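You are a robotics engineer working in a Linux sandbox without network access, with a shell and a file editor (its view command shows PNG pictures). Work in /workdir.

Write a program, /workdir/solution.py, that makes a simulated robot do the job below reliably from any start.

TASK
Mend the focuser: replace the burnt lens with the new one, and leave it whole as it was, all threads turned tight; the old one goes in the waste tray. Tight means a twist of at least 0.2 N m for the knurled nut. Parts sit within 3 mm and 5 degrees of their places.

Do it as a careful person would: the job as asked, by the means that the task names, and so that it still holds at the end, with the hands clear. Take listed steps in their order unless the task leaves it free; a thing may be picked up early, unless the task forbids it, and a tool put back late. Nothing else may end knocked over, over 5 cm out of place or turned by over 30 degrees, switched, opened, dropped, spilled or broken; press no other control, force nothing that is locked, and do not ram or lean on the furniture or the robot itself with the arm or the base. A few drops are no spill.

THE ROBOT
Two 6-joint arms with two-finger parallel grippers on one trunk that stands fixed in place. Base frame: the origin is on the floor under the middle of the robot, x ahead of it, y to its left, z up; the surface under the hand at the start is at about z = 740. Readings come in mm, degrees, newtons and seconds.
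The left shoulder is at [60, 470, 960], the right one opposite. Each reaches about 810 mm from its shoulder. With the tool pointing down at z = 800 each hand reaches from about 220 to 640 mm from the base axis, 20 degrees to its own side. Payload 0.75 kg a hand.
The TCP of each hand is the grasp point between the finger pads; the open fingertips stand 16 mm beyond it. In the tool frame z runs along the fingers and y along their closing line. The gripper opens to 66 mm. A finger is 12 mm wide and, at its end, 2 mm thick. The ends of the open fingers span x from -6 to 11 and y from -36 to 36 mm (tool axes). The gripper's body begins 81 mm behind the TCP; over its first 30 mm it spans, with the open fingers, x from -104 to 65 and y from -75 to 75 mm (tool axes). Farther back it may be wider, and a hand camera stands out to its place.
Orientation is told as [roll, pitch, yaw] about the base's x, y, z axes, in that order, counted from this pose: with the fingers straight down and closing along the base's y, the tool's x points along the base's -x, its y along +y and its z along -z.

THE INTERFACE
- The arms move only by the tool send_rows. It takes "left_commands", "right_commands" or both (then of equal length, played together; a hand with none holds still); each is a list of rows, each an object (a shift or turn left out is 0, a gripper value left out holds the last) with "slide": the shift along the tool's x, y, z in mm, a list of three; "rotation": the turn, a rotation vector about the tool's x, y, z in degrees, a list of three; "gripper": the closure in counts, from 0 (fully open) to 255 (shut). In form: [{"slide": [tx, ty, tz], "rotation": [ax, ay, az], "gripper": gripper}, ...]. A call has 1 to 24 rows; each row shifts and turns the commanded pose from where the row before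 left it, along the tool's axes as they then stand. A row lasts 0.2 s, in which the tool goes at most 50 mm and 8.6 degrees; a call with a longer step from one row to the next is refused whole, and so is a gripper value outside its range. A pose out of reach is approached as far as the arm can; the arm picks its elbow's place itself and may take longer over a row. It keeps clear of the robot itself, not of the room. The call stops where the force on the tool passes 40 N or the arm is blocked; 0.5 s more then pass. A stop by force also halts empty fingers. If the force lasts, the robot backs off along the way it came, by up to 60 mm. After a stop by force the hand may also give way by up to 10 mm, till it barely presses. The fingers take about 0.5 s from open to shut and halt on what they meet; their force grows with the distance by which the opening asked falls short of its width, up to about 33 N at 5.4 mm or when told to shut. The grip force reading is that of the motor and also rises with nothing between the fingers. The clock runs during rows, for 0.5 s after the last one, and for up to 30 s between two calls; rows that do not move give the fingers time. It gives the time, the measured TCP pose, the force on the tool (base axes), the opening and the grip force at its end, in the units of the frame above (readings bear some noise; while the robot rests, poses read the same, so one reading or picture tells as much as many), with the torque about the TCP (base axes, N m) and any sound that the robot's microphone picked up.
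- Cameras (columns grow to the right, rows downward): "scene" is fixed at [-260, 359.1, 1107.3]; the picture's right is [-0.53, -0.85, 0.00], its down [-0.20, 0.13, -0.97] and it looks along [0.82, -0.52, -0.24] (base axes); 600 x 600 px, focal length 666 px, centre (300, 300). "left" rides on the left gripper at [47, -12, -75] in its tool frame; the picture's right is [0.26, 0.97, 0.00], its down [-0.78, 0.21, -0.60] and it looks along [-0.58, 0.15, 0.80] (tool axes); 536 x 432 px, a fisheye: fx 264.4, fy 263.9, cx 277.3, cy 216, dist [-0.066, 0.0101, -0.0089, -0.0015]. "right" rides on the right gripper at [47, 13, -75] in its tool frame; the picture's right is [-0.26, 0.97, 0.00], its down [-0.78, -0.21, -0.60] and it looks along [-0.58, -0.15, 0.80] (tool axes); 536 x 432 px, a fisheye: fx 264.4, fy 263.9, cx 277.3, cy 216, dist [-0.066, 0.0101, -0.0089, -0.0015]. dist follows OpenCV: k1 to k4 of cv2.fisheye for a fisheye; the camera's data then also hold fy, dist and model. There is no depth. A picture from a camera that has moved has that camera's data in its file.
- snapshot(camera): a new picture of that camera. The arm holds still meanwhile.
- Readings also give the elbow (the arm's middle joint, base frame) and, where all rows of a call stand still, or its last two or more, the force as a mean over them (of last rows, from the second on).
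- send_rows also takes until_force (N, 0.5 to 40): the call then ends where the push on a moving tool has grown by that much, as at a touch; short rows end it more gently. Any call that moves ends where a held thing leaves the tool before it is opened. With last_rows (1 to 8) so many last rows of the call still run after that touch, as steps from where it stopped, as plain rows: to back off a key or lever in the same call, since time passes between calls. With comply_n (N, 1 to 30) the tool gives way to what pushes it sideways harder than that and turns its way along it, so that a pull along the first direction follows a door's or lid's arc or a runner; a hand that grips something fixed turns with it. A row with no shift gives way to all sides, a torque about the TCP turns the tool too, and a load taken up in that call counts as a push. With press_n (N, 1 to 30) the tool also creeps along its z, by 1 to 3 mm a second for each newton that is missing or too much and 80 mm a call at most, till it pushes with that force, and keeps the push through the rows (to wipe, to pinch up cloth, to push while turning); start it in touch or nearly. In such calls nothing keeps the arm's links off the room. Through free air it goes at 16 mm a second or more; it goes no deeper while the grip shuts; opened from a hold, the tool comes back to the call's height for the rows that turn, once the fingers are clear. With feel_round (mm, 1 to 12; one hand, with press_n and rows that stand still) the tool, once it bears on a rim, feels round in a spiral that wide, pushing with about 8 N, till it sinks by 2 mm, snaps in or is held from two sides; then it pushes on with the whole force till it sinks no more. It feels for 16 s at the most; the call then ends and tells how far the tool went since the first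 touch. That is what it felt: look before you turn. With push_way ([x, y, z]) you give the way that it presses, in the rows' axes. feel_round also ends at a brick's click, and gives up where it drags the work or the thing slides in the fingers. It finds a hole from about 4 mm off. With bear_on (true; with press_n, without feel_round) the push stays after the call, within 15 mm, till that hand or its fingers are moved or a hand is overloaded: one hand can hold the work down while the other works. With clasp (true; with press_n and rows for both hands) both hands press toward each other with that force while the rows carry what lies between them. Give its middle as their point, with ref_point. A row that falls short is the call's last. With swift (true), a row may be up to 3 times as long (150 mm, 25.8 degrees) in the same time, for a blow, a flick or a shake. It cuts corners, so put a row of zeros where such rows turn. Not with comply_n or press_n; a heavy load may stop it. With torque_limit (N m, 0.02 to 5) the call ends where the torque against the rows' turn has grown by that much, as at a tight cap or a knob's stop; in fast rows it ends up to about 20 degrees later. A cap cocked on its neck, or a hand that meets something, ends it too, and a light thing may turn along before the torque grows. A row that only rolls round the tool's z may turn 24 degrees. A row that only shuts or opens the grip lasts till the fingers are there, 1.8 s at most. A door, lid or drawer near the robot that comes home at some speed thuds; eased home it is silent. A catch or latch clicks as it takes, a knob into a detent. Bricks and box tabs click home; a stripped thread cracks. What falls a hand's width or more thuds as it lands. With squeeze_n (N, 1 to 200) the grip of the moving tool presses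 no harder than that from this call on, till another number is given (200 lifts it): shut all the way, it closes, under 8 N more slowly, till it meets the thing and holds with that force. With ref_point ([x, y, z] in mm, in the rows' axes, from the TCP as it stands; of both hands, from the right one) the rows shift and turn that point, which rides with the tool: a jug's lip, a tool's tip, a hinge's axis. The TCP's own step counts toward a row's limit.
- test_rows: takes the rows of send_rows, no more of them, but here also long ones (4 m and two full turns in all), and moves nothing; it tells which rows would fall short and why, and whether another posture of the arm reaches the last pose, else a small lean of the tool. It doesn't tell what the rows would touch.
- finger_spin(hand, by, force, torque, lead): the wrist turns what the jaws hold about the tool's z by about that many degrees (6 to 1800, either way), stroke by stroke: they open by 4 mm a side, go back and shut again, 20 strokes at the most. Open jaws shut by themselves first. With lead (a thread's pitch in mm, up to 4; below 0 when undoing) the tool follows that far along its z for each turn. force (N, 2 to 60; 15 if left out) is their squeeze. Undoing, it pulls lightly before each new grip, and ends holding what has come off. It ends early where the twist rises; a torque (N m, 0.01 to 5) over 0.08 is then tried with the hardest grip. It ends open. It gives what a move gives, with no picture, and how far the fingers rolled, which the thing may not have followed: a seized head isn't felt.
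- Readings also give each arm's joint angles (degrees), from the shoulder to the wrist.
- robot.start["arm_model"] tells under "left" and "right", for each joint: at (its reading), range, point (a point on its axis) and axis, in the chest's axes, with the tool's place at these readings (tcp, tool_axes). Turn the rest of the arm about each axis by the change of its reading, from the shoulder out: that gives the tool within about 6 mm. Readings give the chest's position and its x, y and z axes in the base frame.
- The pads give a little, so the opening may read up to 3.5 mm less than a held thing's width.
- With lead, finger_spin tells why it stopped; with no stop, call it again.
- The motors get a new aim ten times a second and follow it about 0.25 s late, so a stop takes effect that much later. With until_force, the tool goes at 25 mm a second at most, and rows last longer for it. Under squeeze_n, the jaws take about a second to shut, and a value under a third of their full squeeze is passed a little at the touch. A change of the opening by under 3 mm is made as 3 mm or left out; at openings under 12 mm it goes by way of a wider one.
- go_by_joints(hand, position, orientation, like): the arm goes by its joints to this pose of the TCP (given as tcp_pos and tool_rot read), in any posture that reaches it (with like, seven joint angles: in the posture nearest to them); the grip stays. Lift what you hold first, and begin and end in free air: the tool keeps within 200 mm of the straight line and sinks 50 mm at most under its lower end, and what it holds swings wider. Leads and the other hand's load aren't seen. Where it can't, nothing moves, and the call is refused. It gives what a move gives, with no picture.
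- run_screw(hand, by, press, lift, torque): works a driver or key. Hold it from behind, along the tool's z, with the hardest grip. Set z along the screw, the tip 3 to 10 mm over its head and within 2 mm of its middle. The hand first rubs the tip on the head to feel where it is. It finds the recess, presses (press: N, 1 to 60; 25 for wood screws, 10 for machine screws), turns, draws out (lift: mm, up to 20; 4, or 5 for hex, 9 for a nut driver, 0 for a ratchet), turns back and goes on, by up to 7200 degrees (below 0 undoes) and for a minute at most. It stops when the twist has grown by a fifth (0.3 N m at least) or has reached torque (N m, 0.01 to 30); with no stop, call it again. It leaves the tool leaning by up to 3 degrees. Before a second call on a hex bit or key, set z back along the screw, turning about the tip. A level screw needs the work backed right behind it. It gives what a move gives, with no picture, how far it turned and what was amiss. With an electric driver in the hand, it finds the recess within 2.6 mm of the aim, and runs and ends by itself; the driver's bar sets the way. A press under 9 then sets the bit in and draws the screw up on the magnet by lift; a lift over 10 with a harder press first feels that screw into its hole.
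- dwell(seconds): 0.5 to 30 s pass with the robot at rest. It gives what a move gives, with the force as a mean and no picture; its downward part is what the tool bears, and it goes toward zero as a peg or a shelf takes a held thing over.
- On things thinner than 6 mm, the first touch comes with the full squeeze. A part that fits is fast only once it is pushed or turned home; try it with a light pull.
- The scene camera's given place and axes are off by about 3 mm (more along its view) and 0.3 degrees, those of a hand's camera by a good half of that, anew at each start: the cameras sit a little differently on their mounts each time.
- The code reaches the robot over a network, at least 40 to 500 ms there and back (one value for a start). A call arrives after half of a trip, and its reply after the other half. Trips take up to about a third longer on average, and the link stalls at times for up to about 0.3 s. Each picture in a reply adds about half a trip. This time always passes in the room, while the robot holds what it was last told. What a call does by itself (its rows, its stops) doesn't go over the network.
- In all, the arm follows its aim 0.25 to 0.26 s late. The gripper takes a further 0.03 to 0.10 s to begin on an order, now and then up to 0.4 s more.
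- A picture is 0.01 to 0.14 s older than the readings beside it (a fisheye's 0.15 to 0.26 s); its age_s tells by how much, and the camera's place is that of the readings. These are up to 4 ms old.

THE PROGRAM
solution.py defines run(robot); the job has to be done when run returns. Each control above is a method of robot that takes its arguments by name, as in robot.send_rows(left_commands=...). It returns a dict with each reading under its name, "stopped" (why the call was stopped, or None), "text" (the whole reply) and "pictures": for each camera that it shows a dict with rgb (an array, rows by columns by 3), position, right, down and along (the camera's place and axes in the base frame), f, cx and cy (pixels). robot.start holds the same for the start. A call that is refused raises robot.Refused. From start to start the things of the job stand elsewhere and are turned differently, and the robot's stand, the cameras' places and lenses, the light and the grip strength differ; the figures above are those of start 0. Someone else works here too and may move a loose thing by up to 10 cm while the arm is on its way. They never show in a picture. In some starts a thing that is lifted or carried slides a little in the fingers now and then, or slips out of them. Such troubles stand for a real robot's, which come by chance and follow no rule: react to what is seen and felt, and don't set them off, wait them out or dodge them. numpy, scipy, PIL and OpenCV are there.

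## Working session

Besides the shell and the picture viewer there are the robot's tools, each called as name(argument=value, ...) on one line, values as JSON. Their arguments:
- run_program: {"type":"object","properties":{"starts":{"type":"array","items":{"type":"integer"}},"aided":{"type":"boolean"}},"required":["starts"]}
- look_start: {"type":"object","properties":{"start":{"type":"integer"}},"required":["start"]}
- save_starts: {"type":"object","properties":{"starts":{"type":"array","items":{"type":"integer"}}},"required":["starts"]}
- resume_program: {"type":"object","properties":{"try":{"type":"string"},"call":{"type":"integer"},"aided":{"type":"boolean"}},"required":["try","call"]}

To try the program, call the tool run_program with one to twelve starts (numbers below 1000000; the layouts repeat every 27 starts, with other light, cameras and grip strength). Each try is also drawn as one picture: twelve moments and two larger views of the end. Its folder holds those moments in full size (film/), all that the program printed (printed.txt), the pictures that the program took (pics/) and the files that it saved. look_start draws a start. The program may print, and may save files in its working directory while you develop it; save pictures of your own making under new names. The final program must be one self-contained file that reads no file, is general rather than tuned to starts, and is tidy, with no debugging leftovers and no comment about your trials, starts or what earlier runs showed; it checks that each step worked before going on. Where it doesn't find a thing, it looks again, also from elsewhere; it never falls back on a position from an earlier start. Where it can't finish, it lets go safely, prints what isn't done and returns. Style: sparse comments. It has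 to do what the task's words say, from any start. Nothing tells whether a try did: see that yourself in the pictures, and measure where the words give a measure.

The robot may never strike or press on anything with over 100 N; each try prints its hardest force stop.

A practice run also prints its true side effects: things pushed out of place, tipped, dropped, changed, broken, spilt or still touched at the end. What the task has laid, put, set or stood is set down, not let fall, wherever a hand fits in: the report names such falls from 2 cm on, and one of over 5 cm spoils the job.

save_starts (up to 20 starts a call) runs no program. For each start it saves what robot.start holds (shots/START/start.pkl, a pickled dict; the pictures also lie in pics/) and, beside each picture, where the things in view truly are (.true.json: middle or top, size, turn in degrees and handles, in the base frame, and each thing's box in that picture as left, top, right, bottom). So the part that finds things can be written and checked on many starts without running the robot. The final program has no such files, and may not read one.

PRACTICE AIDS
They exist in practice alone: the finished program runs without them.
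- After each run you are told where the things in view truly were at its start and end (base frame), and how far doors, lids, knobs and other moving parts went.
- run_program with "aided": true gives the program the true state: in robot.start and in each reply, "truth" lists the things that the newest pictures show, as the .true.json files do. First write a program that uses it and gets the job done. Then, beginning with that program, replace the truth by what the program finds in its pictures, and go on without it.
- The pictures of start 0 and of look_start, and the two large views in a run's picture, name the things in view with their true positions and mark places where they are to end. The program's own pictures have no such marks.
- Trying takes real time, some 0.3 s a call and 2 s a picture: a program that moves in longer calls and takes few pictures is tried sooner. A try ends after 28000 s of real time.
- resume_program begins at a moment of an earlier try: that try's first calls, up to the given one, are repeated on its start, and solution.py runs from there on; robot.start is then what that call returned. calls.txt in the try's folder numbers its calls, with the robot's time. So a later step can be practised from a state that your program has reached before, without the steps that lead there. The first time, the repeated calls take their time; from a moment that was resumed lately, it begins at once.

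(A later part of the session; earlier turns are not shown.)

```bash
cd /workdir; cat dev/hand.py dev/seek.py
```

```text
from models import *
from dbg import *  #dbg
TOP=740.
TIP=15.85
DOWN=np.diag([-1.,1,-1])
JOINTS=[0,1,3,4,5,6]
# How far each joint trails its aim when it turns down or up its range, in degrees.
TRAIL=np.array([[-.12,-1.8,-.3,-.15,-.3,-.25],[.18,.4,.55,.15,.1,.25]])
def from_rpy(rpy): return Rotation.from_euler('xyz',rpy,degrees=True).as_matrix()@DOWN
def heading(v): return np.degrees(np.arctan2(v[1],v[0]))
def yaw_of(R): return heading(R[:,0])
def tool_yaw(T): return heading(T[:,1])-90
def wrap(a,period=360): return (a+period/2)%period-period/2
def angle(R): return np.degrees(np.linalg.norm(logm(R)))
def tool_at(p,yaw): return pose(p,rz(yaw)@DOWN)
def raised(T,z): return pose([0,0,z])@T
def level(T): return pose(T[:3,3],expm(np.cross(T[:3,2],[0,0,1]))@T[:3,:3])
def jaw(w): return dict(gripper=float(np.clip(255*(1-w/66),0,255)))
class Trouble(Exception): pass
class Dropped(Trouble): pass

class Hand:
    def __init__(s,robot,side):
        s.robot,s.side=robot,side
        m=robot.start['arm_model'][side]; chest=np.array(robot.start['chest position'])
        s.at=np.array(m['at'])[JOINTS]; s.pts=np.array(m['point'])[JOINTS]+[0,0,chest[2]]; s.axes=unit(np.array(m['axis'])[JOINTS])
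        s.home=pose(np.array(m['tcp'])+[0,0,chest[2]],ortho(np.array(m['tool_axes']).T))
        s.limits=np.array(m['range'],float)[JOINTS].T+[[4,4,18,4,4,4],[-4,-1.5,-10,-4,-4,-4]]
        s.shoulder=s.pts[1]; s.spin=np.sign(s.axes[5]@s.home[:3,2])
        s.dp,s.dR=np.zeros(3),np.eye(3); s.trail=TRAIL.copy(); s.mount=mount(side)
        s.read(robot.start); s.command=s.raw; s.lag=np.zeros(6); s.holds=s.held=None; s.aligned=False
    def fk(s,q,jac=False):
        T=np.eye(4);P,A=[],[]
        for pt,ax,R in zip(s.pts,s.axes,expm(s.axes*np.radians(q-s.at)[:,None])):
            P.append(app(T,pt));A.append(T[:3,:3]@ax);T=T@pose(pt-R@pt,R)
        T=T@s.home
        if not jac: return T
        return T,np.radians(np.vstack([np.cross(A,T[:3,3]-np.array(P)).T,np.array(A).T]))
    def ik(s,T,q):
        q=np.array(q,float)
        for _ in range(40):
            F,J=s.fk(q,True)
            dq=np.linalg.lstsq(J,np.r_[T[:3,3]-F[:3,3],logm(T[:3,:3]@F[:3,:3].T)],rcond=None)[0]
            q+=dq*min(1,15/max(np.abs(dq).max(),1e-9))
            if np.abs(dq).max()<1e-3: return q
    def posture(s,T,spare=0):
        """The joint angles for a pose, or None where it is out of reach."""
        T=s.untrue(T); wrist=app(T,[0,0,-200])-s.shoulder
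        if np.linalg.norm(wrist)>610: return None
        q=np.array([0,35,60,0,85,0.]); q[0]=wrap(heading(wrist)-heading(s.fk(q)[:3,3]-s.shoulder))*np.sign(s.axes[0,2])
        D=s.fk(q)[:3,:3].T@T[:3,:3]; q[5]=s.spin*np.degrees(np.arctan2(D[1,0]-D[0,1],D[0,0]+D[1,1]))
        q=s.ik(T,q); m=spare*np.array([1,.3,1,1,1,1])
        if q is not None and (q>s.limits[0]+m).all() and (q<s.limits[1]-m).all() and q[4]>20: return q
    def read(s,d):
        s.raw=pose(d[s.side+'_tcp_pos'],from_rpy(d[s.side+'_tool_rot']))
        q=np.array(d[s.side+'_joint angles'])[JOINTS]; fine=s.ik(s.raw,q)
        s.q=fine if fine is not None and np.abs(fine-q).max()<3 else q
        s.width=d[s.side+'_width']; s.force=np.array(d[s.side+'_wrist_force']); s.torque=np.array(d[s.side+'_wrist_torque'])
        return d
    def true(s,T): return pose(T[:3,3]+s.dp,s.dR@T[:3,:3])
    def untrue(s,T): return pose(T[:3,3]-s.dp,s.dR.T@T[:3,:3])
    @property
    def pose(s): return s.true(s.raw)
    def send(s,rows,**kw):
        d=s.read(s.robot.send_rows(**{s.side+'_commands':rows},**kw))
        log_rows(s,d,rows,kw)  #dbg
        for row in rows: s.command=s.command@pose(row.get('slide',[0,0,0]),expm(np.radians(row.get('rotation',[0,0,0]))))
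        if d['stopped']: s.command=s.raw
        aim=s.ik(s.command,s.q)
        if aim is not None: s.lag=aim-s.q
        if s.holds and s.width<8: raise Dropped('the %s slipped out of the fingers'%s.holds)
        return d
    def play(s,aims,still=1,**kw):
        """Sends joint aims as rows."""
        prev=s.command; rows=[]
        for a in aims:
            T=s.fk(a); D=inv(prev)@T; prev=T
            k=int(max(1,np.ceil(np.linalg.norm(D[:3,3])/45),np.ceil(angle(D[:3,:3])/8)))
            rv=logm(D[:3,:3])/k
            for i in range(k): rows.append(dict(slide=(expm(rv*i).T@D[:3,3]/k).tolist(),rotation=np.degrees(rv).tolist()))
        rows+=[{}]*still
        for i in range(0,len(rows),24):
            d=s.send(rows[i:i+24],**kw)
            if d['stopped']: break
        return d
    def learn(s,way):
        """Notes how far the joints trailed in a free move; way is -1, 0 or 1 for each."""
        lo,hi=s.trail; off=np.where(way>0,s.lag-hi,np.where(way<0,s.lag-lo,0))*.6
        off=np.clip(off,s.lag-hi,s.lag-lo); new=s.trail+off
        other=int(off[1]<0 if way[1]==0 else way[1]<0)
        new[other,1]=s.trail[other,1]
        new[other,1]=new[1-other,1]+(2*other-1)*np.clip(new[1,1]-new[0,1],1.2,2.8)
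        s.trail=new
    def ease(s,lag,dq,soft=.15):
        lo,hi=s.trail
        return np.clip(lag+dq*(hi-lo)/soft,lo,hi)
    def path(s,T,step=25,turn=0):
        A=s.raw; B=s.untrue(T); rv=logm(rz(-turn)@B[:3,:3]@A[:3,:3].T)
        n=int(max(1,np.ceil(np.linalg.norm(B[:3,3]-A[:3,3])/step),np.ceil(max(np.degrees(np.linalg.norm(rv)),abs(turn))/7)))
        qs=[s.q]
        for u in np.arange(1,n+1)/n:
            q=s.ik(pose(A[:3,3]+(B[:3,3]-A[:3,3])*u,rz(turn*u)@expm(rv*u)@A[:3,:3]),qs[-1])
            if q is None or (q<np.minimum(s.limits[0],qs[-1])).any() or (q>np.maximum(s.limits[1],qs[-1])).any(): return None
            qs.append(q)
        return qs
    def move(s,T,step=25,free=True,**kw):
        t=wrap(yaw_of(T[:3,:3]@s.pose[:3,:3].T))
        qs=s.path(T,step,t) or s.path(T,step,t-360*np.sign(t))
        if qs is None: raise Trouble('a place is out of reach')
        lag=s.lag; aims=[]
        for a,b in zip(qs,qs[1:]):
            lag=s.ease(lag,b-a); aims.append(b+lag)
        d=s.play(aims,**kw); last=qs[-1]-qs[max(0,len(qs)-3)]
        if free and not d['stopped']: s.learn(np.sign(last)*(np.abs(last)>.4))
        return d
    def error(s,T):
        return T[:3,3]-s.pose[:3,3],np.degrees(logm(T[:3,:3]@s.pose[:3,:3].T))
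    def settle(s,T,side=.5,up=2,turn=.6,tries=6):
        """Creeps up to a pose, sparing the heavy joints a reversal where it can."""
        for i in range(tries+1):
            dp,dr=s.error(T)
            if np.hypot(*dp[:2])<side and abs(dp[2])<up and np.abs(dr).max()<turn: return True
            if i==tries: return False
            W=np.r_[1/side,1/side,1/up,np.full(3,np.degrees(1)/turn)]
            e=np.r_[dp,s.dR.T@np.radians(dr)]*W; J=s.fk(s.q,True)[1]*W[:,None]
            cost=np.array([2,2,2,1,1,1.])
            dq=np.linalg.solve(J.T@J+np.diag(cost**2),J.T@e)
            for j in (1,2):
                if dq[j]*(s.lag-s.trail.mean(0))[j]<0 and abs(dq[j])<.15: cost[j]=100
            dq=np.linalg.solve(J.T@J+np.diag(cost**2),J.T@e)
            if s.play([s.q+dq+s.lag+(s.ease(s.lag,dq,.1)-s.lag)*.8])['stopped']: return False
            s.learn(np.zeros(6))
    def lower(s,T,step=3.,short=2.5,steer=.5):
        """Feels down the vertical through T. Tells whether it met something above T."""
        def joints(z,q):
            q=s.ik(s.untrue(raised(T,z)),q)
            if q is None: raise Trouble('a place is out of reach')
            return q
        z=s.pose[2,3]-T[2,3]; q=joints(z,s.q); lag=s.lag; trim=np.zeros(6); idle=2.
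        while z>.01:
            z=max(z-step,0); goal=joints(z,q); lag=s.ease(lag,goal-q,.1); q=goal; before=s.pose[2,3]
            d=s.play([q+lag+trim]); dp,dr=s.error(raised(T,z)); J=s.fk(q,True)[1]
            note('    lower',round(z,1),dp,dr,s.force)  #dbg
            if d['stopped'] or -dp[2]>short+np.clip(idle+2.5-s.force[2],0,2)*3: return True
            if before-s.pose[2,3]>.7*step: idle=min(s.force[2],idle+1)
            if dp[2]>0: z-=dp[2]; trim+=np.linalg.solve(J,[0,0,dp[2],0,0,0]); q=joints(z,q)
            trim+=steer*np.linalg.solve(J,np.r_[dp[:2],0,np.radians(dr)])
        return False
    def haul(s,T,step=8.,lead=50.,near=4.,lift=5.):
        """Drags what the hand holds over the table to T, bearing some of its weight. Tells whether it got there."""
        carrot=s.pose; q=s.q; lag=np.clip(s.lag,*s.trail); lag[1]=s.trail[0,1]; stops=0
        for i in range(90):
            left=(T[:3,3]-s.pose[:3,3])*[1,1,0]; far=np.linalg.norm(left)
            if far<near: return True
            if np.linalg.norm(carrot[:2,3]-s.pose[:2,3])>lead: break
            share=min(1,(step if np.linalg.norm(s.force)<26 else 3)/far); rise=np.clip((s.force[2]+lift)*.15,-1,2.5) if i else 0
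            carrot=pose(carrot[:3,3]+left*share+[0,0,rise],expm(logm(T[:3,:3]@carrot[:3,:3].T)*share)@carrot[:3,:3])
            goal=s.ik(s.untrue(carrot),q)
            if goal is None or (goal<s.limits[0]-2).any() or (goal>s.limits[1]+2).any(): break
            eased=s.ease(lag,goal-q); eased[1]=lag[1]; lag=eased; q=goal
            stopped=s.play([q+lag],still=0)['stopped']
            note('    haul',s.pose[:3,3],s.force,s.width)  #dbg
            if stopped:
                stops+=1; carrot=raised(s.pose,2); q=s.q
                if stops>2: break
        return False
    def relax(s):
        """Takes the push off without lifting."""
        mid,half=s.trail.mean(0),(s.trail[1]-s.trail[0])/4
        s.play([s.q+np.clip(s.lag,mid-half,mid+half)],still=0)
    def rock(s,sway):
        """Bears down lightly and sways from side to side, to ease a part over a ledge."""
        s.relax(); down=np.linalg.solve(s.fk(s.q,True)[1],[0,0,-1,0,0,0])
        s.play([s.q+s.ease(s.lag,down*2,.1)+down*1.5],still=0)
        steps=np.diff([(0,0,0),(1,0,0),(-1,0,0),(0,0,0),(0,1,0),(0,-1,0),(0,0,0),(0,0,1),(0,0,-1),(.7,.7,0),(-.7,-.7,0),(0,0,0)],axis=0)*sway/2
        s.send([dict(slide=[x,y,0],rotation=[0,0,turn/2.5]) for x,y,turn in steps.tolist() for _ in (0,1)]+[{}])
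    def roll_angle(s): return s.q[5]*s.spin
    def roll(s,to,first=(),last=(),rate=23.5,**kw):
        deg=to-s.roll_angle(); n=int(max(1,np.ceil(abs(deg)/rate)))
        return s.send(list(first)+[dict(rotation=[0,0,deg/n])]*n+list(last),**kw)
    def grip(s,width,**kw):
        if width: s.holds=None
        s.send([jaw(width)],**kw); return s.width
    def look(s,tag=''):
        pic=s.robot.snapshot(camera=s.side)['pictures'][s.side]; v=View(pic)
        v.hand,v.raw=s,s.raw; v.T=s.pose@s.mount; v.blind=[(fingers(s.width),inv(s.mount))]
        log_look(s,v,pic,tag)  #dbg
        return v
from hand import *
from itertools import product
OPPONENT=np.array([[.33,1.,.5],[.33,-1,.5],[.33,0,-1]])
CELL=5.
CELLS=np.stack(np.meshgrid(np.arange(150,820,CELL),np.arange(-680,560,CELL),indexing='ij'),-1)

def locate(v,solids,W,sig,span=0,others=(),top=1,hidden=(),name=''):
    """Fits a thing in a view, beginning at the pose W. Gives its pose and the share of its edges found."""
    C=inv(v.T); T0=C@W; others=[(S,C@P) for S,P in others]; blind=v.blind+[(S,C@P) for S,P in hidden]
    starts=shift_search(v,solids,T0,others,blind,span,top) if span else [T0]
    if span: starts=[pose(T[:3,3],T0[:3,:3]) if sig[3]<.03 else T for T in starts]
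    T,score,e=max((fit(v,solids,T,others,blind,(T0,sig),(10,6,4,3,2.5) if span>15 else (6,4,3,2.5)) for T in starts),key=lambda r:r[1])
    log_fit(v,name,v.T@T,score,e); W1=v.T@T; note('    see',name,round(score,2),W1[:3,3],round(yaw_of(W1),1),'tilt',np.degrees(W1[:2,2]),'moved',W1[:3,3]-W[:3,3])  #dbg
    return v.T@T,score

class Sight:
    """A view in opponent colours, balanced on the table, with what hides the table left out."""
    def __init__(s,v,hidden=()):
        s.v=v; s.C=inv(v.T)
        uv=np.stack(np.meshgrid(np.arange(1.5,v.w,4),np.arange(1.5,v.h,4)),-1)
        d=v.rays(uv.reshape(-1,2)); size=uv.shape[:2]
        hit=cast(v.blind+[(S,s.C@P) for S,P in hidden],d)[2]>=0
        clear=cv2.erode((v.inside(uv,0)&~hit.reshape(size)).astype(np.uint8),np.ones((3,3)))
        d=d@v.T[:3,:3].T; P=v.T[:3,3]+d*((TOP-v.T[2,3])/np.minimum(d[:,2],-.01))[:,None]
        colours=v.sample(uv).reshape(-1,3)
        table=(clear.ravel()>0)&(P[:,0]>230)&(P[:,0]<650)&(np.abs(P[:,1])<450)&(np.ptp(colours,axis=1)<.25*colours.max(1))
        s.gain=TABLE/np.median(colours[table],axis=0) if table.sum()>100 else np.ones(3)
        img=(cv2.GaussianBlur(v.img,(0,0),1.2)*s.gain)@OPPONENT
        s.img=np.dstack([img,cv2.resize(clear,(v.w,v.h),interpolation=cv2.INTER_NEAREST)]).astype(np.float32)
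    def at(s,P):
        uv=s.v.project(app(s.C,P)); I=s.v.sample(uv,s.img); I[...,3]*=s.v.inside(uv)
        return I
    def bare(s,P):
        """Which of the points are in sight, and which of those look like the table."""
        I=s.at(P); off=I[...,:3]-TABLE@OPPONENT; seen=I[...,3]>.9
        return seen,seen&(np.hypot(off[...,1],off[...,2])<11)&(off[...,0]>-62)&(off[...,0]<36)
    def pattern(s,solids,W,n=26):
        """Points on a thing and on the table round it, with the colours they should have."""
        P=app(W,np.vstack([so.P for so in solids])); eye=s.v.T[:3,3]; mid=(P.min(0)+P.max(0))/2
        ahead=unit(mid-eye); a=unit(np.cross(ahead,W[:3,0]+.01)); b=np.cross(ahead,a)
        Q=(P-eye)@np.array([a,b]).T/((P-eye)@ahead)[:,None]; pad=.14*np.ptp(Q,axis=0).max()
        g=np.meshgrid(*np.linspace(Q.min(0)-pad,Q.max(0)+pad,n).T)
        d=unit(ahead+g[0][...,None]*a+g[1][...,None]*b).reshape(-1,3)
        depth,col,who=cast([(solids,pose(-eye)@W)],d)
        keep=cv2.dilate((who>=0).reshape(n,n).astype(np.uint8),np.ones((5,5))).ravel()>0
        depth=np.where(who<0,(TOP-eye[2])/np.minimum(d[:,2],-.05),depth)
        return (eye+d*depth[:,None])[keep],(col@OPPONENT)[keep]
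    def likeness(s,solids,W,shifts=np.zeros((1,3))):
        """Correlation of a thing's colours with the picture, and the share of it in sight."""
        P,col=s.pattern(solids,W); I=s.at(P+shifts[:,None]); w=I[...,3:]; n=w.sum(1,keepdims=True)+1e-6
        a=I[...,:3]-(I[...,:3]*w).sum(1,keepdims=True)/n; b=col-(col*w).sum(1,keepdims=True)/n
        aa,ab,bb=[(w*x*y).sum((1,2)) for x,y in ((a,a),(a,b),(b,b))]
        return ab/np.sqrt((np.maximum(aa,.25*bb)+1)*(bb+1)),n.ravel()/len(P)
    def search(s,solids,places,turns=range(0,180,15),lie=np.eye(4),core=None,least=.55,count=3):
        """The likeliest poses of a thing that lies on the table at one of the places."""
        places=ring(places,TOP); found=[]
        if core is not None:
            seen,bare=s.bare((places+[0,0,core])[:,None]); places=places[(seen&~bare).ravel()]
        tiles=np.floor(places[:,:2]/90)@[1,100]
        for tile in np.unique(tiles):
            P=places[tiles==tile]; mid=P.mean(0)
            for turn in turns:
                like,share=s.likeness(solids,pose(mid,rz(turn))@lie,P-mid); like=like*np.minimum(share/least,1); i=like.argmax()
                found.append((like[i],pose(P[i],rz(turn))@lie))
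        best=[]
        for like,W in sorted(found,key=lambda f:-f[0]):
            if len(best)<count and all(gap(W,B)>25 or abs(wrap(yaw_of(W)-yaw_of(B),180))>25 for _,B in best): best.append((like,W))
        return best
def gap(A,B): return np.linalg.norm(A[:2,3]-B[:2,3])
def area(x0,x1,y0,y1,step=6): return np.array(list(product(np.arange(x0,x1,step),np.arange(y0,y1,step))),float)
```

```bash
cd /workdir; cat dev/vis.py dev/models.py dev/dbg.py; cat tmp/common.py
```

```text
import cv2
import numpy as np
from scipy.spatial import ConvexHull
from scipy.spatial.transform import Rotation

def expm(v): return Rotation.from_rotvec(v).as_matrix()
def logm(R): return Rotation.from_matrix(R).as_rotvec()
def pose(p=(0,0,0),R=None):
    T=np.eye(4); T[:3,3]=p
    if R is not None: T[:3,:3]=R
    return T
def inv(T): return pose(-T[:3,:3].T@T[:3,3],T[:3,:3].T)
def app(T,P): return np.asarray(P,float)@T[:3,:3].T+T[:3,3]
def rz(a): return expm([0,0,np.radians(a)])
def unit(v): return v/np.maximum(np.linalg.norm(v,axis=-1,keepdims=True),1e-9)
def ortho(R):
    u,_,v=np.linalg.svd(R); return u@v

class View:
    def __init__(s,pic):
        s.rgb=pic['rgb']; s.h,s.w=s.rgb.shape[:2]
        s.f=np.array([pic['f'],pic.get('fy',pic['f'])]); s.c=np.array([pic['cx'],pic['cy']])-0.5
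        s.k=np.array(pic['dist']) if 'dist' in pic else None
        s.T=pose(pic['position'],ortho(np.array([pic['right'],pic['down'],pic['along']]).T))
        s.img=cv2.GaussianBlur(s.rgb.astype(np.float32),(0,0),0.7)
    def bend(s,t):
        q=t*t; return t*(1+q*(s.k[0]+q*(s.k[1]+q*(s.k[2]+q*s.k[3]))))
    def project(s,P):
        if s.k is None: return P[...,:2]/np.maximum(P[...,2:],1e-6)*s.f+s.c
        r=np.maximum(np.hypot(P[...,0],P[...,1]),1e-9)
        t=np.minimum(np.arctan2(r,P[...,2]),1.35)
        return P[...,:2]*(s.bend(t)/r)[...,None]*s.f+s.c
    def rays(s,uv):
        m=(np.asarray(uv,float)-s.c)/s.f
        if s.k is None: return unit(np.concatenate([m,np.ones_like(m[...,:1])],-1))
        r=np.maximum(np.linalg.norm(m,axis=-1),1e-9)
        g=np.linspace(0,1.35,400); t=np.interp(r,s.bend(g),g)
        return np.concatenate([m*(np.sin(t)/r)[...,None],np.cos(t)[...,None]],-1)
    def inside(s,uv,m=3):
        ok=(uv[...,0]>m)&(uv[...,0]<s.w-1-m)&(uv[...,1]>m)&(uv[...,1]<s.h-1-m)
        return ok if s.k is None else ok&(np.linalg.norm(uv-s.c,axis=-1)<264-m)
    def sample(s,uv,img=None):
        uv=np.asarray(uv,np.float32); sh=uv.shape[:-1]
        uv=uv.reshape(sh[0],-1,2)
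        return cv2.remap(s.img if img is None else img,uv,None,cv2.INTER_LINEAR,borderMode=cv2.BORDER_REPLICATE).reshape(sh+(-1,))

class Solid:
    """Convex solid between two rings of points; top and side have a colour each."""
    def __init__(s,lo,hi,top,side,step=3.0,weight=1.0,rims=(1,1),upright=True):
        s.top,s.side=np.array(top,float),np.array(side,float); s.weight=weight
        n=len(lo); nx=np.roll(np.arange(n),-1); mid=(lo.mean(0)+hi.mean(0))/2
        N=unit(np.cross(lo[nx]-lo+hi[nx]-hi,hi-lo+hi[nx]-lo[nx]))
        N*=np.sign(((lo-mid)*N).sum(1))[:,None]
        N=np.vstack([N,[0,0,-1],[0,0,1]])
        s.N=N; s.D=(np.vstack([lo,hi])@N.T).max(0)
        s.mid=mid; s.rad=np.linalg.norm(np.vstack([lo,hi])-mid,axis=1).max()
        E=[]
        for i in range(n):
            if rims[0]: E.append((lo[i],lo[nx[i]],i,n,True))
            if rims[1]: E.append((hi[i],hi[nx[i]],i,n+1,True))
            if upright: E.append((lo[i],hi[i],i,i-1 if i else n-1,False))
        P,T,F,S,L=[],[],[],[],[]
        for a,b,fa,fb,rim in E:
            l=np.linalg.norm(b-a); k=max(1,int(round(l/step)))
            for u in (np.arange(k)+.5)/k:
                P.append(a+(b-a)*u);T.append((b-a)/max(l,1e-9));F.append((fa,fb));S.append(rim);L.append(l/k)
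        s.P,s.Tn,s.F,s.rim,s.len=np.array(P).reshape(-1,3),np.array(T).reshape(-1,3),np.array(F,int).reshape(-1,2),np.array(S,bool),np.array(L)
    def edges(s,eye):
        front=(s.N@eye-s.D>0)[s.F]
        return np.flatnonzero((front[:,0]!=front[:,1])|(front[:,0]&front[:,1]&s.rim))
    def hit(s,eye,d):
        t=np.full(len(d),np.inf); face=np.zeros(len(d),int)
        m=s.mid-eye; along=d@m
        i=np.flatnonzero((m@m-along**2<s.rad**2)&(along>-s.rad))
        if len(i):
            den=d[i]@s.N.T; den[np.abs(den)<1e-9]=1e-9
            q=(s.D-s.N@eye)/den
            qin=np.where(den<0,q,-np.inf); f=qin.argmax(1); tin=qin.max(1)
            ok=(tin<np.where(den>0,q,np.inf).min(1))&(tin>0)
            t[i[ok]]=tin[ok]; face[i[ok]]=f[ok]
        return t,face

def ring(xy,z): return np.c_[xy,np.full(len(xy),float(z))]
def circle(r,x=0,y=0,n=24):
    a=(np.arange(n)+.5)*2*np.pi/n; r=r/np.cos(np.pi/n)
    return np.c_[x+r*np.cos(a),y+r*np.sin(a)]
def prism(xy,z0,z1,top,side,**kw): return Solid(ring(xy,z0),ring(xy,z1),top,side,**kw)
def box(hx,hy): return np.array([[hx,hy],[-hx,hy],[-hx,-hy],[hx,-hy]],float)
def outline(r,fx,fy):
    c=np.array([46.,0]); v=np.array([fx,fy])-c
    a=np.arctan2(v[1],v[0])-np.arccos(r/np.linalg.norm(v))
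    t=np.linspace(-a,a,11)
    half=np.vstack([[fx,-fy],c+r*1.005*np.c_[np.cos(t),np.sin(t)],[fx,fy]])
    return np.vstack([half,-half])

TABLE=np.array([178.,182,188])
def cast(scene,d):
    """scene: (solids, pose in the camera) pairs. Gives depth, colour and owner along each ray."""
    depth=np.full(len(d),np.inf); col=np.tile(TABLE,(len(d),1)); who=np.full(len(d),-1)
    for k,(solids,T) in enumerate(scene):
        eye=inv(T)[:3,3]; dl=d@T[:3,:3]
        for so in solids:
            t,f=so.hit(eye,dl); m=t<depth
            if m.any():
                depth[m]=t[m]; who[m]=k
                col[m]=np.where((f[m]==len(so.N)-1)[:,None],so.top,so.side)
    return depth,col,who

def edge_points(view,solids,T,others=(),blind=(),gap=2.0,contrast=28):
    eye=inv(T)[:3,3]
    idx=[so.edges(eye) for so in solids]
    P=np.vstack([so.P[i] for so,i in zip(solids,idx)]); Tn=np.vstack([so.Tn[i] for so,i in zip(solids,idx)])
    W=np.concatenate([so.weight*so.len[i] for so,i in zip(solids,idx)])
    ids=np.concatenate([np.c_[np.full(len(i),k),i] for k,i in enumerate(idx)])
    Pc=app(T,P); uv=view.project(Pc); t=(view.project(app(T,P+.1*Tn))-uv)/.1
    W=np.minimum(W*np.linalg.norm(t,axis=1)/4,2); n=unit(t)[:,::-1]*[1,-1]
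    r=np.linalg.norm(Pc,axis=1); scene=[(solids,T)]+list(others)
    k=np.flatnonzero(view.inside(uv,6)&(W>0.02))
    k=k[cast(scene,Pc[k]/r[k,None])[0]>r[k]-1.0]
    side=[view.rays(uv[k]+sg*gap*n[k]) for sg in (-1,1)]
    a,b=[cast(scene,d)[1] for d in side]
    ok=np.linalg.norm(b-a,axis=1)>contrast
    if blind:
        for sg in (-1,1):
            ok&=cast(blind,view.rays(uv[k]+sg*3*n[k]))[2]<0
    k=k[ok]
    return dict(P=P[k],uv=uv[k],n=n[k],w=W[k],a=a[ok],b=b[ok],ids=ids[k])

def find_edges(view,e,reach):
    s=np.arange(-reach-1.5,reach+1.51,.5)
    prof=view.sample(e['uv'][:,None]+s[None,:,None]*e['n'][:,None])
    dc=e['b']-e['a']; g=np.einsum('nsc,nc->ns',prof[:,4:]-prof[:,:-4],unit(dc)); s=s[2:-2]
    peak=(g[:,1:-1]>=g[:,:-2])&(g[:,1:-1]>g[:,2:])
    cap=.45*np.linalg.norm(dc,axis=1)[:,None]
    sc=np.where(peak,np.minimum(g[:,1:-1],cap)*np.exp(-.5*(s[1:-1]/reach)**2)+.05*g[:,1:-1],-1)
    i=sc.argmax(1)+1; r=np.arange(len(i)); g0,g1,g2=g[r,i-1],g[r,i],g[r,i+1]
    off=s[i]+.25*(g0-g2)/np.minimum(g0-2*g1+g2,-1e-6)
    good=(sc.max(1)>0)&(g1>np.maximum(7,.2*cap[:,0]))
    return np.where(good,off,0),good*np.clip(g1/35,0,1)

def nudge(T,x): return T@pose(x[:3],expm(x[3:6]))
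def fit(view,solids,T,others=(),blind=(),prior=None,reaches=(8,5,3,2.5,2.5)):
    """Edge fit of a pose in the camera. prior: (pose, six sigmas in the object's axes)."""
    for reach in reaches:
        e=edge_points(view,solids,T,others,blind)
        if len(e['P'])<8: return T,0.,None
        off,q=find_edges(view,e,reach)
        target=(e['uv']*e['n']).sum(1)+off
        pol=np.clip((e['b']-e['a']).sum(1)/150,-1,1); bias=0.
        res=lambda T:(view.project(app(T,e['P']))*e['n']).sum(1)-target
        for it in range(4):
            r0=res(T); J=np.array([(res(nudge(T,np.eye(6)[j]*1e-3))-r0)/1e-3 for j in range(6)]+[pol]).T
            r=r0+bias*pol
            c=max(.5,reach/(2+it*1.5)); w=e['w']*q/(1+(r/c)**2)**2
            H=(J.T*w)@J; b=(J.T*w)@r
            H[6,6]+=1/.3**2; b[6]+=bias/.3**2
            D=inv(prior[0])@T if prior else np.eye(4); sg=np.array(prior[1] if prior else [100]*3+[1]*3,float)
            H[:6,:6]+=np.diag(1/sg**2); b[:6]+=np.r_[D[:3,3],logm(D[:3,:3])]/sg**2
            x=-np.linalg.solve(H,b); T=nudge(T,x); bias+=x[6]
    r=res(T)+bias*pol
    e.update(r=r,q=q,target=target,pol=pol,bias=bias,cov=np.linalg.inv(H)[:6,:6],wr=w)
    return T,float((e['w']*(q>0)*(np.abs(r)<1)).sum()/e['w'].sum()),e

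def shift_search(view,solids,T,others=(),blind=(),span=40,top=1):
    """Turns the line of sight so that the model's edges meet those of the picture."""
    e=edge_points(view,solids,T,others,blind)
    if len(e['P'])<8: return [T]
    k=slice(None,None,max(1,len(e['P'])//250))
    img=cv2.GaussianBlur(view.img,(0,0),1.5)
    g=np.arange(-span,span+1,2.); S=np.stack(np.meshgrid(g,g),-1).reshape(-1,2)
    uv=e['uv'][k][:,None]+S; n=e['n'][k][:,None]*2.5; dc=(e['b']-e['a'])[k]
    d=np.einsum('nsc,nc->ns',view.sample(uv+n,img)-view.sample(uv-n,img),unit(dc))
    sc=(np.clip(d/(.5*np.linalg.norm(dc,axis=1)[:,None]),-.5,1)*e['w'][k][:,None]).sum(0)
    c=e['uv'].mean(0); out=[]
    for _ in range(top):
        best=S[sc.argmax()]; sc[np.linalg.norm(S-best,axis=1)<8]=-np.inf
        out.append(pose(R=expm(np.cross(view.rays(c),view.rays(c+best))))@T)
    return out

def draw(view,es,scale=2,crop=None):
    im=cv2.resize(view.rgb[:,:,::-1],None,fx=scale,fy=scale,interpolation=cv2.INTER_CUBIC)
    im=(255*(im/255.)**.8).astype(np.uint8)
    for e in es:
        if e is None: continue
        for i,uv in enumerate(e['uv']):
            good='r' in e and e['q'][i]>0 and abs(e['r'][i])<1
            cv2.circle(im,tuple(int(round(((v+.5)*scale-.5)*16)) for v in uv),16,(0,200,0) if good else (255,0,255),-1,cv2.LINE_AA,4)
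    if crop: im=im[int(crop[1]*scale):int(crop[3]*scale),int(crop[0]*scale):int(crop[2]*scale)]
    return im
from vis import *
MR=ortho(np.array([[-.256,-.7757,-.5769],[.9667,-.2055,-.1526],[0,-.5968,.8024]]))
def mount(s):
    if s=='right': return pose([47.2,12.6,-76],MR)
    return pose([47.2,-12.6,-76],np.diag([1,-1,1])@MR@np.diag([-1,1,1]))
DARK=(50,50,50)
def fingers(w):
    out=[]
    for sg in (-1,1):
        f=lambda q:np.array([[x,sg*(w/2+y)] for x,y in q])
        tip=ring(f([(7.75,0),(-1.76,0),(-1.76,3),(7.75,3)]),15.85)
        mid=ring(f([(15.34,3.5),(-14.5,3.5),(-14.5,17.4),(15.34,17.4)]),-20)
        out.append(Solid(mid,tip,DARK,DARK))
        out.append(Solid(ring(f([(28,7.5),(-33,7.5),(-33,30),(28,30)]),-72),mid,DARK,DARK))
        out.append(prism(f([(28,6),(10,6),(10,28),(28,28)]),-72,-33,DARK,DARK))
    return out
def finger_edges(w):
    A0,A,B,C,D=np.array([[7.75,0,15.85],[7.75,3,15.85],[-1.76,0,15.85],[-21.63,5.46,-40],[15.34,17.37,-20]])
    P,T=[],[]
    for sg in (-1,1):
        for a,b,us in ((A0,B,np.linspace(.2,.8,8)),(B,C,np.linspace(.04,.9,20)),(D,A,np.linspace(.35,.94,14))):
            P.append((a+(b-a)*us[:,None]+[0,w/2,0])*[1,sg,1]); T.append(np.tile((b-a)*[sg,1,sg],(len(us),1)))
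    return np.vstack(P),unit(np.vstack(T))
def fit_mount(view,side,w,M):
    P,T=finger_edges(w); M0=mount(side)
    for reach in (14,8,4,3):
        uv=view.project(app(inv(M),P)); n=unit(view.project(app(inv(M),P+.1*T))-uv)[:,::-1]*[-1,1]
        off,q=find_edges(view,dict(uv=uv,n=n,a=np.full((len(P),3),40.),b=np.full((len(P),3),170.)),reach)
        target=(uv*n).sum(1)+off
        res=lambda d:(view.project(app(inv(M),P-d))*n).sum(1)-target
        for it in range(4):
            r=res(np.zeros(3)); J=np.array([(res(d*.01)-r)/.01 for d in np.eye(3)]).T
            wt=q/(1+(r/(reach/(2+2*it)))**2)**2
            M=pose(-np.linalg.solve((J.T*wt)@J+np.eye(3)*.05,(J.T*wt)@r+.05*(M[:3,3]-M0[:3,3])))@M
    return M,float(np.mean((q>0)&(np.abs(res(np.zeros(3)))<.6)))

COL=dict(base=((100,103,115),(70,73,85)),ped=((200,200,205),(150,150,155)),blue=((70,120,210),(90,115,180)),green=((40,150,90),(40,95,65)),burnt=((65,65,78),(40,40,48)),lens=((65,65,78),(40,40,48)),red=((200,50,45),(125,40,40)),white=((238,236,238),(165,167,175)),gold=((235,195,105),(190,160,85)),copper=((220,130,80),(220,135,90)),tray=((225,125,55),(200,100,40)),steel=((235,235,235),(200,200,200)))
def disc(r,x,y,z,col,n=12,**kw): return prism(circle(r,x,y,n),z-.05,z+.02,col,col,rims=(0,1),upright=False,**kw)
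OUT=outline(13,20,24.1)
def nut_model(x=0,z=0,hole=True):
    S=[prism(circle(12.3,x),z+5,z+14,*COL['gold'],rims=(1,1))]
    if hole: S.append(disc(3.9,x,0,z+14,(90,75,50)))
    return S
GLASS=dict(green=(70,70,20),burnt=(125,85,45),lens=(215,175,60),red=(170,200,215))
def plate_model(kind,z=0,weight=1,details=True):
    th=18 if kind=='green' else 12
    S=[prism(OUT,z,z+th,*COL[kind],weight=weight)]
    if not details: return S
    if kind=='lens': S+=[disc(4.4,x,0,z+th+4,(15,15,18),weight=weight) for x in (-46,46)]
    if kind=='white': S.append(Solid(ring(circle(11.3),z+12),ring(circle(3.4),z+31),*COL['copper'],weight=weight*.5))
    else: S.append(disc(15.6,0,0,z+th+4,GLASS[kind],24,weight=weight*.3))
    return S
SEAT=dict(blue=18,green=34,burnt=56,lens=56,red=72,white=88)
POST=113.5
def stand_model(stack,nuts):
    S=[prism(box(85,60),0,13,*COL['base'],step=5,weight=.15)]
    for x in (-1,1):
        for y in (-1,1): S.append(prism(circle(3.8,x*72.1,y*47.1,12),13,14.3,*COL['steel'],upright=False,weight=3))
    for kind in stack: S+=plate_model(kind,SEAT[kind],kind==stack[-1],kind==stack[-1])
    for x in (-1,1):
        if x in nuts: S+=nut_model(46*x,100+nuts[x],False)
        else: S.append(prism(circle(3.9,46*x,0,12),SEAT[stack[-1]]+12,POST,*COL['steel'],weight=0))
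    return S

def hull_points(side,w):
    P=[(x,sg*(w/2+y),z) for z,xs,ys in ((15.8,(-2,8),(0,3)),(0,(-8,11),(1,9)),(-20,(-15,16),(3,18)),(-40,(-27,0,28),(5,25)),(-68,(-20,20),(7,27))) for x in xs for y in ys for sg in (-1,1)]
    P+=[(x,y,-68) for x in (-19,0,19) for y in np.linspace(-76,76,11)]
    P+=[(x,y*(1 if side=='right' else -1),z) for x,z in ((35,-76),(52,-64),(66,-74)) for y in (2,23)]
    P+=[(x,y,z) for x,z in ((-35,-82),(-65,-108),(-97,-96),(-106,-116)) for y in (-23,0,23)]
    return np.array(P,float)
def block(T,hx,hy,r,top): return inv(T),np.array([hx,hy]),r,top
def clearance(P,blocks):
    least=np.inf
    for C,half,r,top in blocks:
        Q=app(C,P); d=np.abs(Q[:,:2])-half
        side=np.linalg.norm(np.maximum(d,0),axis=1)+np.minimum(d.max(1),0)-r
        least=min(least,np.maximum(side,Q[:,2]-top).min())
    return least
def stack_blocks(W): return [block(W,46,0,13,114),block(W,18,0,25,104),block(W,0,0,11,119)]
def part_blocks(name,W):
    if 'nut' in name: return [block(W,0,0,13,14)]
    return [block(W,46,0,13,16),block(W,18,0,25,16),block(W,0,0,11,31 if name=='white' else 16)]
def part_model(name): return nut_model() if 'nut' in name else plate_model(name)
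def tray_model(): return [prism(box(95,60),0,30,*COL['tray'],step=5)]
def tray_blocks(W): return [block(W@pose([x,y,0]),hx,hy,3,30) for x,y,hx,hy in ((92,0,0,57),(-92,0,0,57),(0,57,92,0),(0,-57,92,0))]
import pickle,numpy as np,os,time
np.set_printoptions(precision=2,suppress=True,linewidth=200)
LOG=[]; LAST={}
def extra(d):
    return [l for l in d['text'].split('\n') if not l.startswith(('left_','right_','chest','clock','stops so')) and 'allow' not in l]
def log_rows(h,d,rows,kw):
    LOG.append(('rows',h.side,{k:v for k,v in d.items() if k!='pictures'},kw,rows)); LAST['d']=d
    if extra(d): note('   !',[e[:110] for e in extra(d)])
def log_look(h,v,pic,tag):
    v.n=len([l for l in LOG if l[0]=='look']); v.tag=tag
    LOG.append(('look',h.side,tag,pic,dict(raw=h.raw,dp=h.dp,dR=h.dR,mount=h.mount,width=h.width,n=v.n,truth=LAST.get('d',{}).get('truth'))))
def log_fit(v,name,W,score,e):
    LOG.append(('fit',getattr(v,'n',-1),name,W,score,e))
def ncalls(): return LAST.get('base',0)+len([l for l in LOG if l[0] in('rows','look','call')])
def truth(name): return [(t['centre'],t['yaw'],t['tilt']) for t in LAST.get('d',{}).get('truth',[]) if name in t['name'] and 'centre' in t]
def save(job,name):
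    hs=[job.right,job.left]; r=job.robot; job.robot=None
    for h in hs: h.robot=None
    pickle.dump((job,ncalls()),open('ck_'+name+'.pkl','wb')); print('SAVED',name,'call',ncalls(),'clock',LAST.get('d',{}).get('clock'))
    job.robot=r
    for h in hs: h.robot=r
def load(run,name,robot):
    job,LAST['base']=pickle.load(open('/workdir/runs/%s/ck_%s.pkl'%(run,name),'rb'))
    job.robot=job.right.robot=job.left.robot=robot
    return job
def dump(): pickle.dump(LOG,open('log.pkl','wb'))
VERBOSE=True
NOTES=open('notes.txt','w') if os.path.basename(os.getcwd())!='workdir' else None
def note(*a,quiet=False):
    a=('%d/%d'%(ncalls(),len([l for l in LOG if l[0]=='look'])),)+a
    if NOTES: print(*a,file=NOTES,flush=True)
    else: print(*a)
from job import *
def tr(name): return [t for t in LAST['d']['truth'] if t['name']==name and 'centre' in t]
def rel():
    S,L=tr('service stand'),tr('lens')
    if not S or not L: return 'S %s L %s'%(S and S[0]['centre'],L and L[0]['centre'])
    S,L=S[0],L[0]; W=pose(S['centre'],rz(S['yaw']))
    return 'S %d,%d y%d z%d t%d L %s y%d top%d t%d'%(*S['centre'][:2],S['yaw'],S['centre'][2]-797,S['tilt'],app(inv(W),L['centre'])[:2].round().astype(int),wrap(L['yaw']-S['yaw'],180),L['foot_top_z'][1]-740,L['tilt'])
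def I(v): return np.round(v).astype(int)
def begin(robot):
    j=Job(robot); h=j.right
    T={t['name']:t for t in robot.start['truth'] if 'centre' in t}
    P=lambda n:pose(T[n]['centre'][:2]+[740],rz(T[n]['yaw']))
    j.stand=P('service stand'); j.tray=P('waste tray'); c=np.array(T['service stand']['centre'])
    j.park(j.left); j.calibrate()
    j.off=(app(j.stand,[0,0,57])-c)*[1,1,0]
    print('begin',rel())
    return j,h
def lens_truth(j):
    L=tr('lens')[0]; c=np.array(tr('service stand')[0]['centre']); u=rz(L['yaw'])[:,0]; u=u*np.sign(u@(np.array(L['centre'])-c))
    return pose(np.array(L['centre'])+j.off-[0,0,8],expm(np.cross([0,0,1],unit((c-L['centre'])*[1,1,0]))*np.radians(L['tilt']))@rz(heading(u)))
ARM=np.array([(x,y,z) for x in (-35,35) for y in (-35,35) for z in (-110,-150,-190)],float)
def apart(a,A,wa,b,B,wb):
    P,Q=app(A,np.vstack([hull_points(a.side,wa),ARM])),app(B,np.vstack([hull_points(b.side,wb),ARM]))
    return np.linalg.norm(P[:,None]-Q,axis=2).min()
def left_grip(j,W):
    h=j.left; opts=[]
    for lean,tip,c in product(range(-50,51,10),range(-20,21,10),(1,-1)):
        g=pinch([4*np.sign(lean)*c,0,SEAT['white']+3+abs(lean)/20],90-90*c,lean,tip); G=W@g
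        q=h.posture(G)
        if q is None or h.posture(raised(G,45)) is None: continue
        opts.append((abs(lean)+abs(tip)*2.5+abs(q[5])*.1,(lean,tip,c),g))
    return min(opts,key=lambda o:o[0]) if opts else None
def left_hold(j):
    _,o,g=left_grip(j,j.stand); j.hold_stand(j.left,g); print('left',o,j.left.width,rel())
def shift(j,goal):
    h=j.right; j.hold_stand(h,j.holds_for(h,goal)[1]); held=inv(h.pose)@j.stand
    ok=h.haul(goal@inv(on_table(j.stand))@h.pose); h.relax(); h.relax(); j.stand=h.pose@held; h.grip(66); h.move(raised(h.pose,50),step=10,still=2)
    j.see_stand(h.look(),20,(10,10,2,.02,.02,.1)); print('haul',ok,rel())
GOALS={0:(310,-210,-70),21:(385,-185,-70),5:(470,-70,-65),17:(420,-130,-45),15:(330,-210,-75),1:(310,-215,-60),3:(440,-100,-25)}
START={(530,-252):0,(525,-254):1,(493,-136):3,(545,-122):5,(465,-44):9,(496,-287):15,(427,-105):16,(517,-183):17,(535,-231):21,(408,-119):25}
def layout(robot):
    c=[t for t in robot.start['truth'] if t['name']=='service stand'][0]['centre']
    return START[min(START,key=lambda k:np.hypot(k[0]-c[0],k[1]-c[1]))]
def see_lens(j,h,W,sig=8):
    hid=[([prism(box(87,62),0,18,DARK,DARK)],j.stand)]
    return locate(h.look(),plate_model('lens'),W,[sig,sig,3,.1,.1,.1],sig*2,name='lens',hidden=hid)[0]
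def go(j,h,T,high=TOP+170):
    here=h.pose
    if here[2,3]<high-5: h.move(j.within(h,raised(here,high-here[2,3])),still=0)
    h.move(j.within(h,raised(T,max(0,high-T[2,3]))),step=40,still=0); h.move(T,still=2)
def tab_grip(j,h,W,x=38):
    def grasp(W,c,lean,tip):
        p=app(W,[x,0,2]); p[2]=max(p[2]-2,TOP+1.5)
        return pinch(p,yaw_of(W)+90-90*c,lean*c,tip)
    def cost(o):
        G=grasp(W,*o); room=clearance(app(G,hull_points('right',48)),stack_blocks(j.stand)); q=h.posture(G,3)
        if q is None or h.posture(raised(G,45)) is None: return 1e3,0,0
        far=apart(h,G,48,j.left,j.left.pose,48)
        return abs(o[1])*.3+abs(o[2])+max(0,30-room)*2+max(0,70-far)*2+abs(q[5])*.05,room,far
    o=min(product((1,-1),range(-40,41,10),(0,-8,8)),key=cost); print('grasp',o,I(cost(o)))
    h.grip(48); go(j,h,raised(grasp(W,*o),45)); W=see_lens(j,h,W)
    h.move(raised(grasp(W,*o),20),step=8,still=2); W=see_lens(j,h,W,4)
    G=grasp(W,*o); h.settle(raised(G,18),1,4,1); m=h.lower(G); print('met',m,h.error(G)[0],'grip',h.grip(0),rel())
    return W
def setup(robot):
    j,h=begin(robot); n=layout(robot)
    if n in GOALS: shift(j,pose([*GOALS[n][:2],TOP],rz(GOALS[n][2])))
    left_hold(j)
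    return j,h,j.left
def stand_truth():
    S=tr('service stand')[0]; c=np.array(S['centre']); pts=[(57,c)]
    for name,z in (('collimator',26),('spacer block',45),('burnt lens',64),('cover glass',80),('nozzle plate',103.5)):
        pts+=[(z,np.array(t['centre'])) for t in tr(name)]
    N=[np.array(t['centre']) for t in tr('knurled nut')]
    if len(N)==2: pts+=[(107,(N[0]+N[1])/2)]*2
    A=np.array([[1,z] for z,_ in pts]); o,zax=np.linalg.lstsq(A,np.array([p for _,p in pts]),rcond=None)[0]
    zax[2]=np.sqrt(1-zax[0]**2-zax[1]**2); o[2]=c[2]-57*zax[2]
    return pose(o,expm(np.cross([0,0,1],zax))@rz(S['yaw']))
def rel():
    if not tr('service stand') or not tr('lens'): return '?'
    S=stand_truth(); L=tr('lens')[0]; p=app(inv(S),L['centre'])-[0,0,8]; t=-np.degrees(S[2,:2])
    return 'S%d,%d y%d z%d t%s L%s y%d top%d t%d'%(*S[:2,3].round(),yaw_of(S),round(S[2,3]-740),str(I(-t)).replace('  ',' '),str(I(p)).replace('  ',' '),wrap(L['yaw']-yaw_of(S),180),L['foot_top_z'][1]-740,L['tilt'])
def poke(j,h,p,way=None,width=0,room=10):
    best=None
    for yaw,lean,tip in product(range(0,360,15) if way is None else (way,way+180),(0,-10,10,-20,20,-30,30),(0,-10,10,-20,20)):
        G=pinch(p,yaw,lean,tip); cost=abs(lean)+abs(tip)*1.2
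        if best and cost>=best[0]: continue
        if clearance(app(G,hull_points(h.side,width)),stack_blocks(j.stand))<room or apart(h,G,width,j.left,j.left.pose,48)<60: continue
        q=h.posture(G,3)
        if q is None or h.posture(raised(G,40)) is None: continue
        cost+=abs(q[5])*.05
        if not best or cost<best[0]: best=cost,G,(yaw,lean,tip)
    return best
def push(h,F,gain=.35,most=4,**kw):
    """One step toward pushing on the world with F."""
    e=np.array(F,float)+h.force; e=np.where(np.isnan(e),0,e)*gain; e*=min(1,most/max(np.linalg.norm(e),1e-6))
    q=h.ik(pose(e)@h.command,h.q)
    return h.play([q],**kw)
def peak(d): 
    import re
    return 'STOP'+''.join(re.findall(r'limit at (\d+)',d['stopped'])) if d['stopped'] else ''
def boss_grip(j,h,W):
    def grasp(W,t,a,b):
        return pose(app(W,[46,0,12]),rz(yaw_of(W)+90+t)@DOWN@expm(np.radians([a,0,0]))@expm(np.radians([0,b,0])))@pose([-3,0,-TIP])
    def cost(o):
        G=grasp(W,*o); room=clearance(app(G,hull_points('right',32)),stack_blocks(j.stand))
        out=G[:3,1]*np.sign(G[:3,1]@W[:3,0])
        c=abs(wrap(o[0],180))*.6+abs(o[1])*.8+abs(o[2])*.5+max(0,12-room)*3+(50 if out[2]>-.1 else 0)+max(0,60-apart(h,G,32,j.left,j.left.pose,48))
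        if c>80: return 1e3,room
        q=h.posture(G,2); ok=q is not None and h.posture(raised(G,45)) is not None
        return c+(abs(q[5])*.02 if ok else 1e3),room
    o=min(product([a+b for a in (0,180) for b in (-40,-20,0,20,40)],(-16,-8,8,16),(-30,-20,-10,0,10,20,30)),key=cost); print('grasp',o,I(cost(o)))
    G=grasp(W,*o); h.grip(32); go(j,h,raised(G,45)); W=see_lens(j,h,W)
    h.move(raised(grasp(W,*o),14),step=8,still=2); W=see_lens(j,h,W,4)
    G=grasp(W,*o); h.settle(raised(G,10),side=1,up=4,turn=1)
    m=h.lower(raised(G,-14),2,2.5); print('met',m,h.error(G)[0],'grip',h.grip(0),rel())
    return W
def dwell(j,t):
    d=j.robot.dwell(seconds=t); LAST['d']=d; j.right.read(d); j.left.read(d)
```

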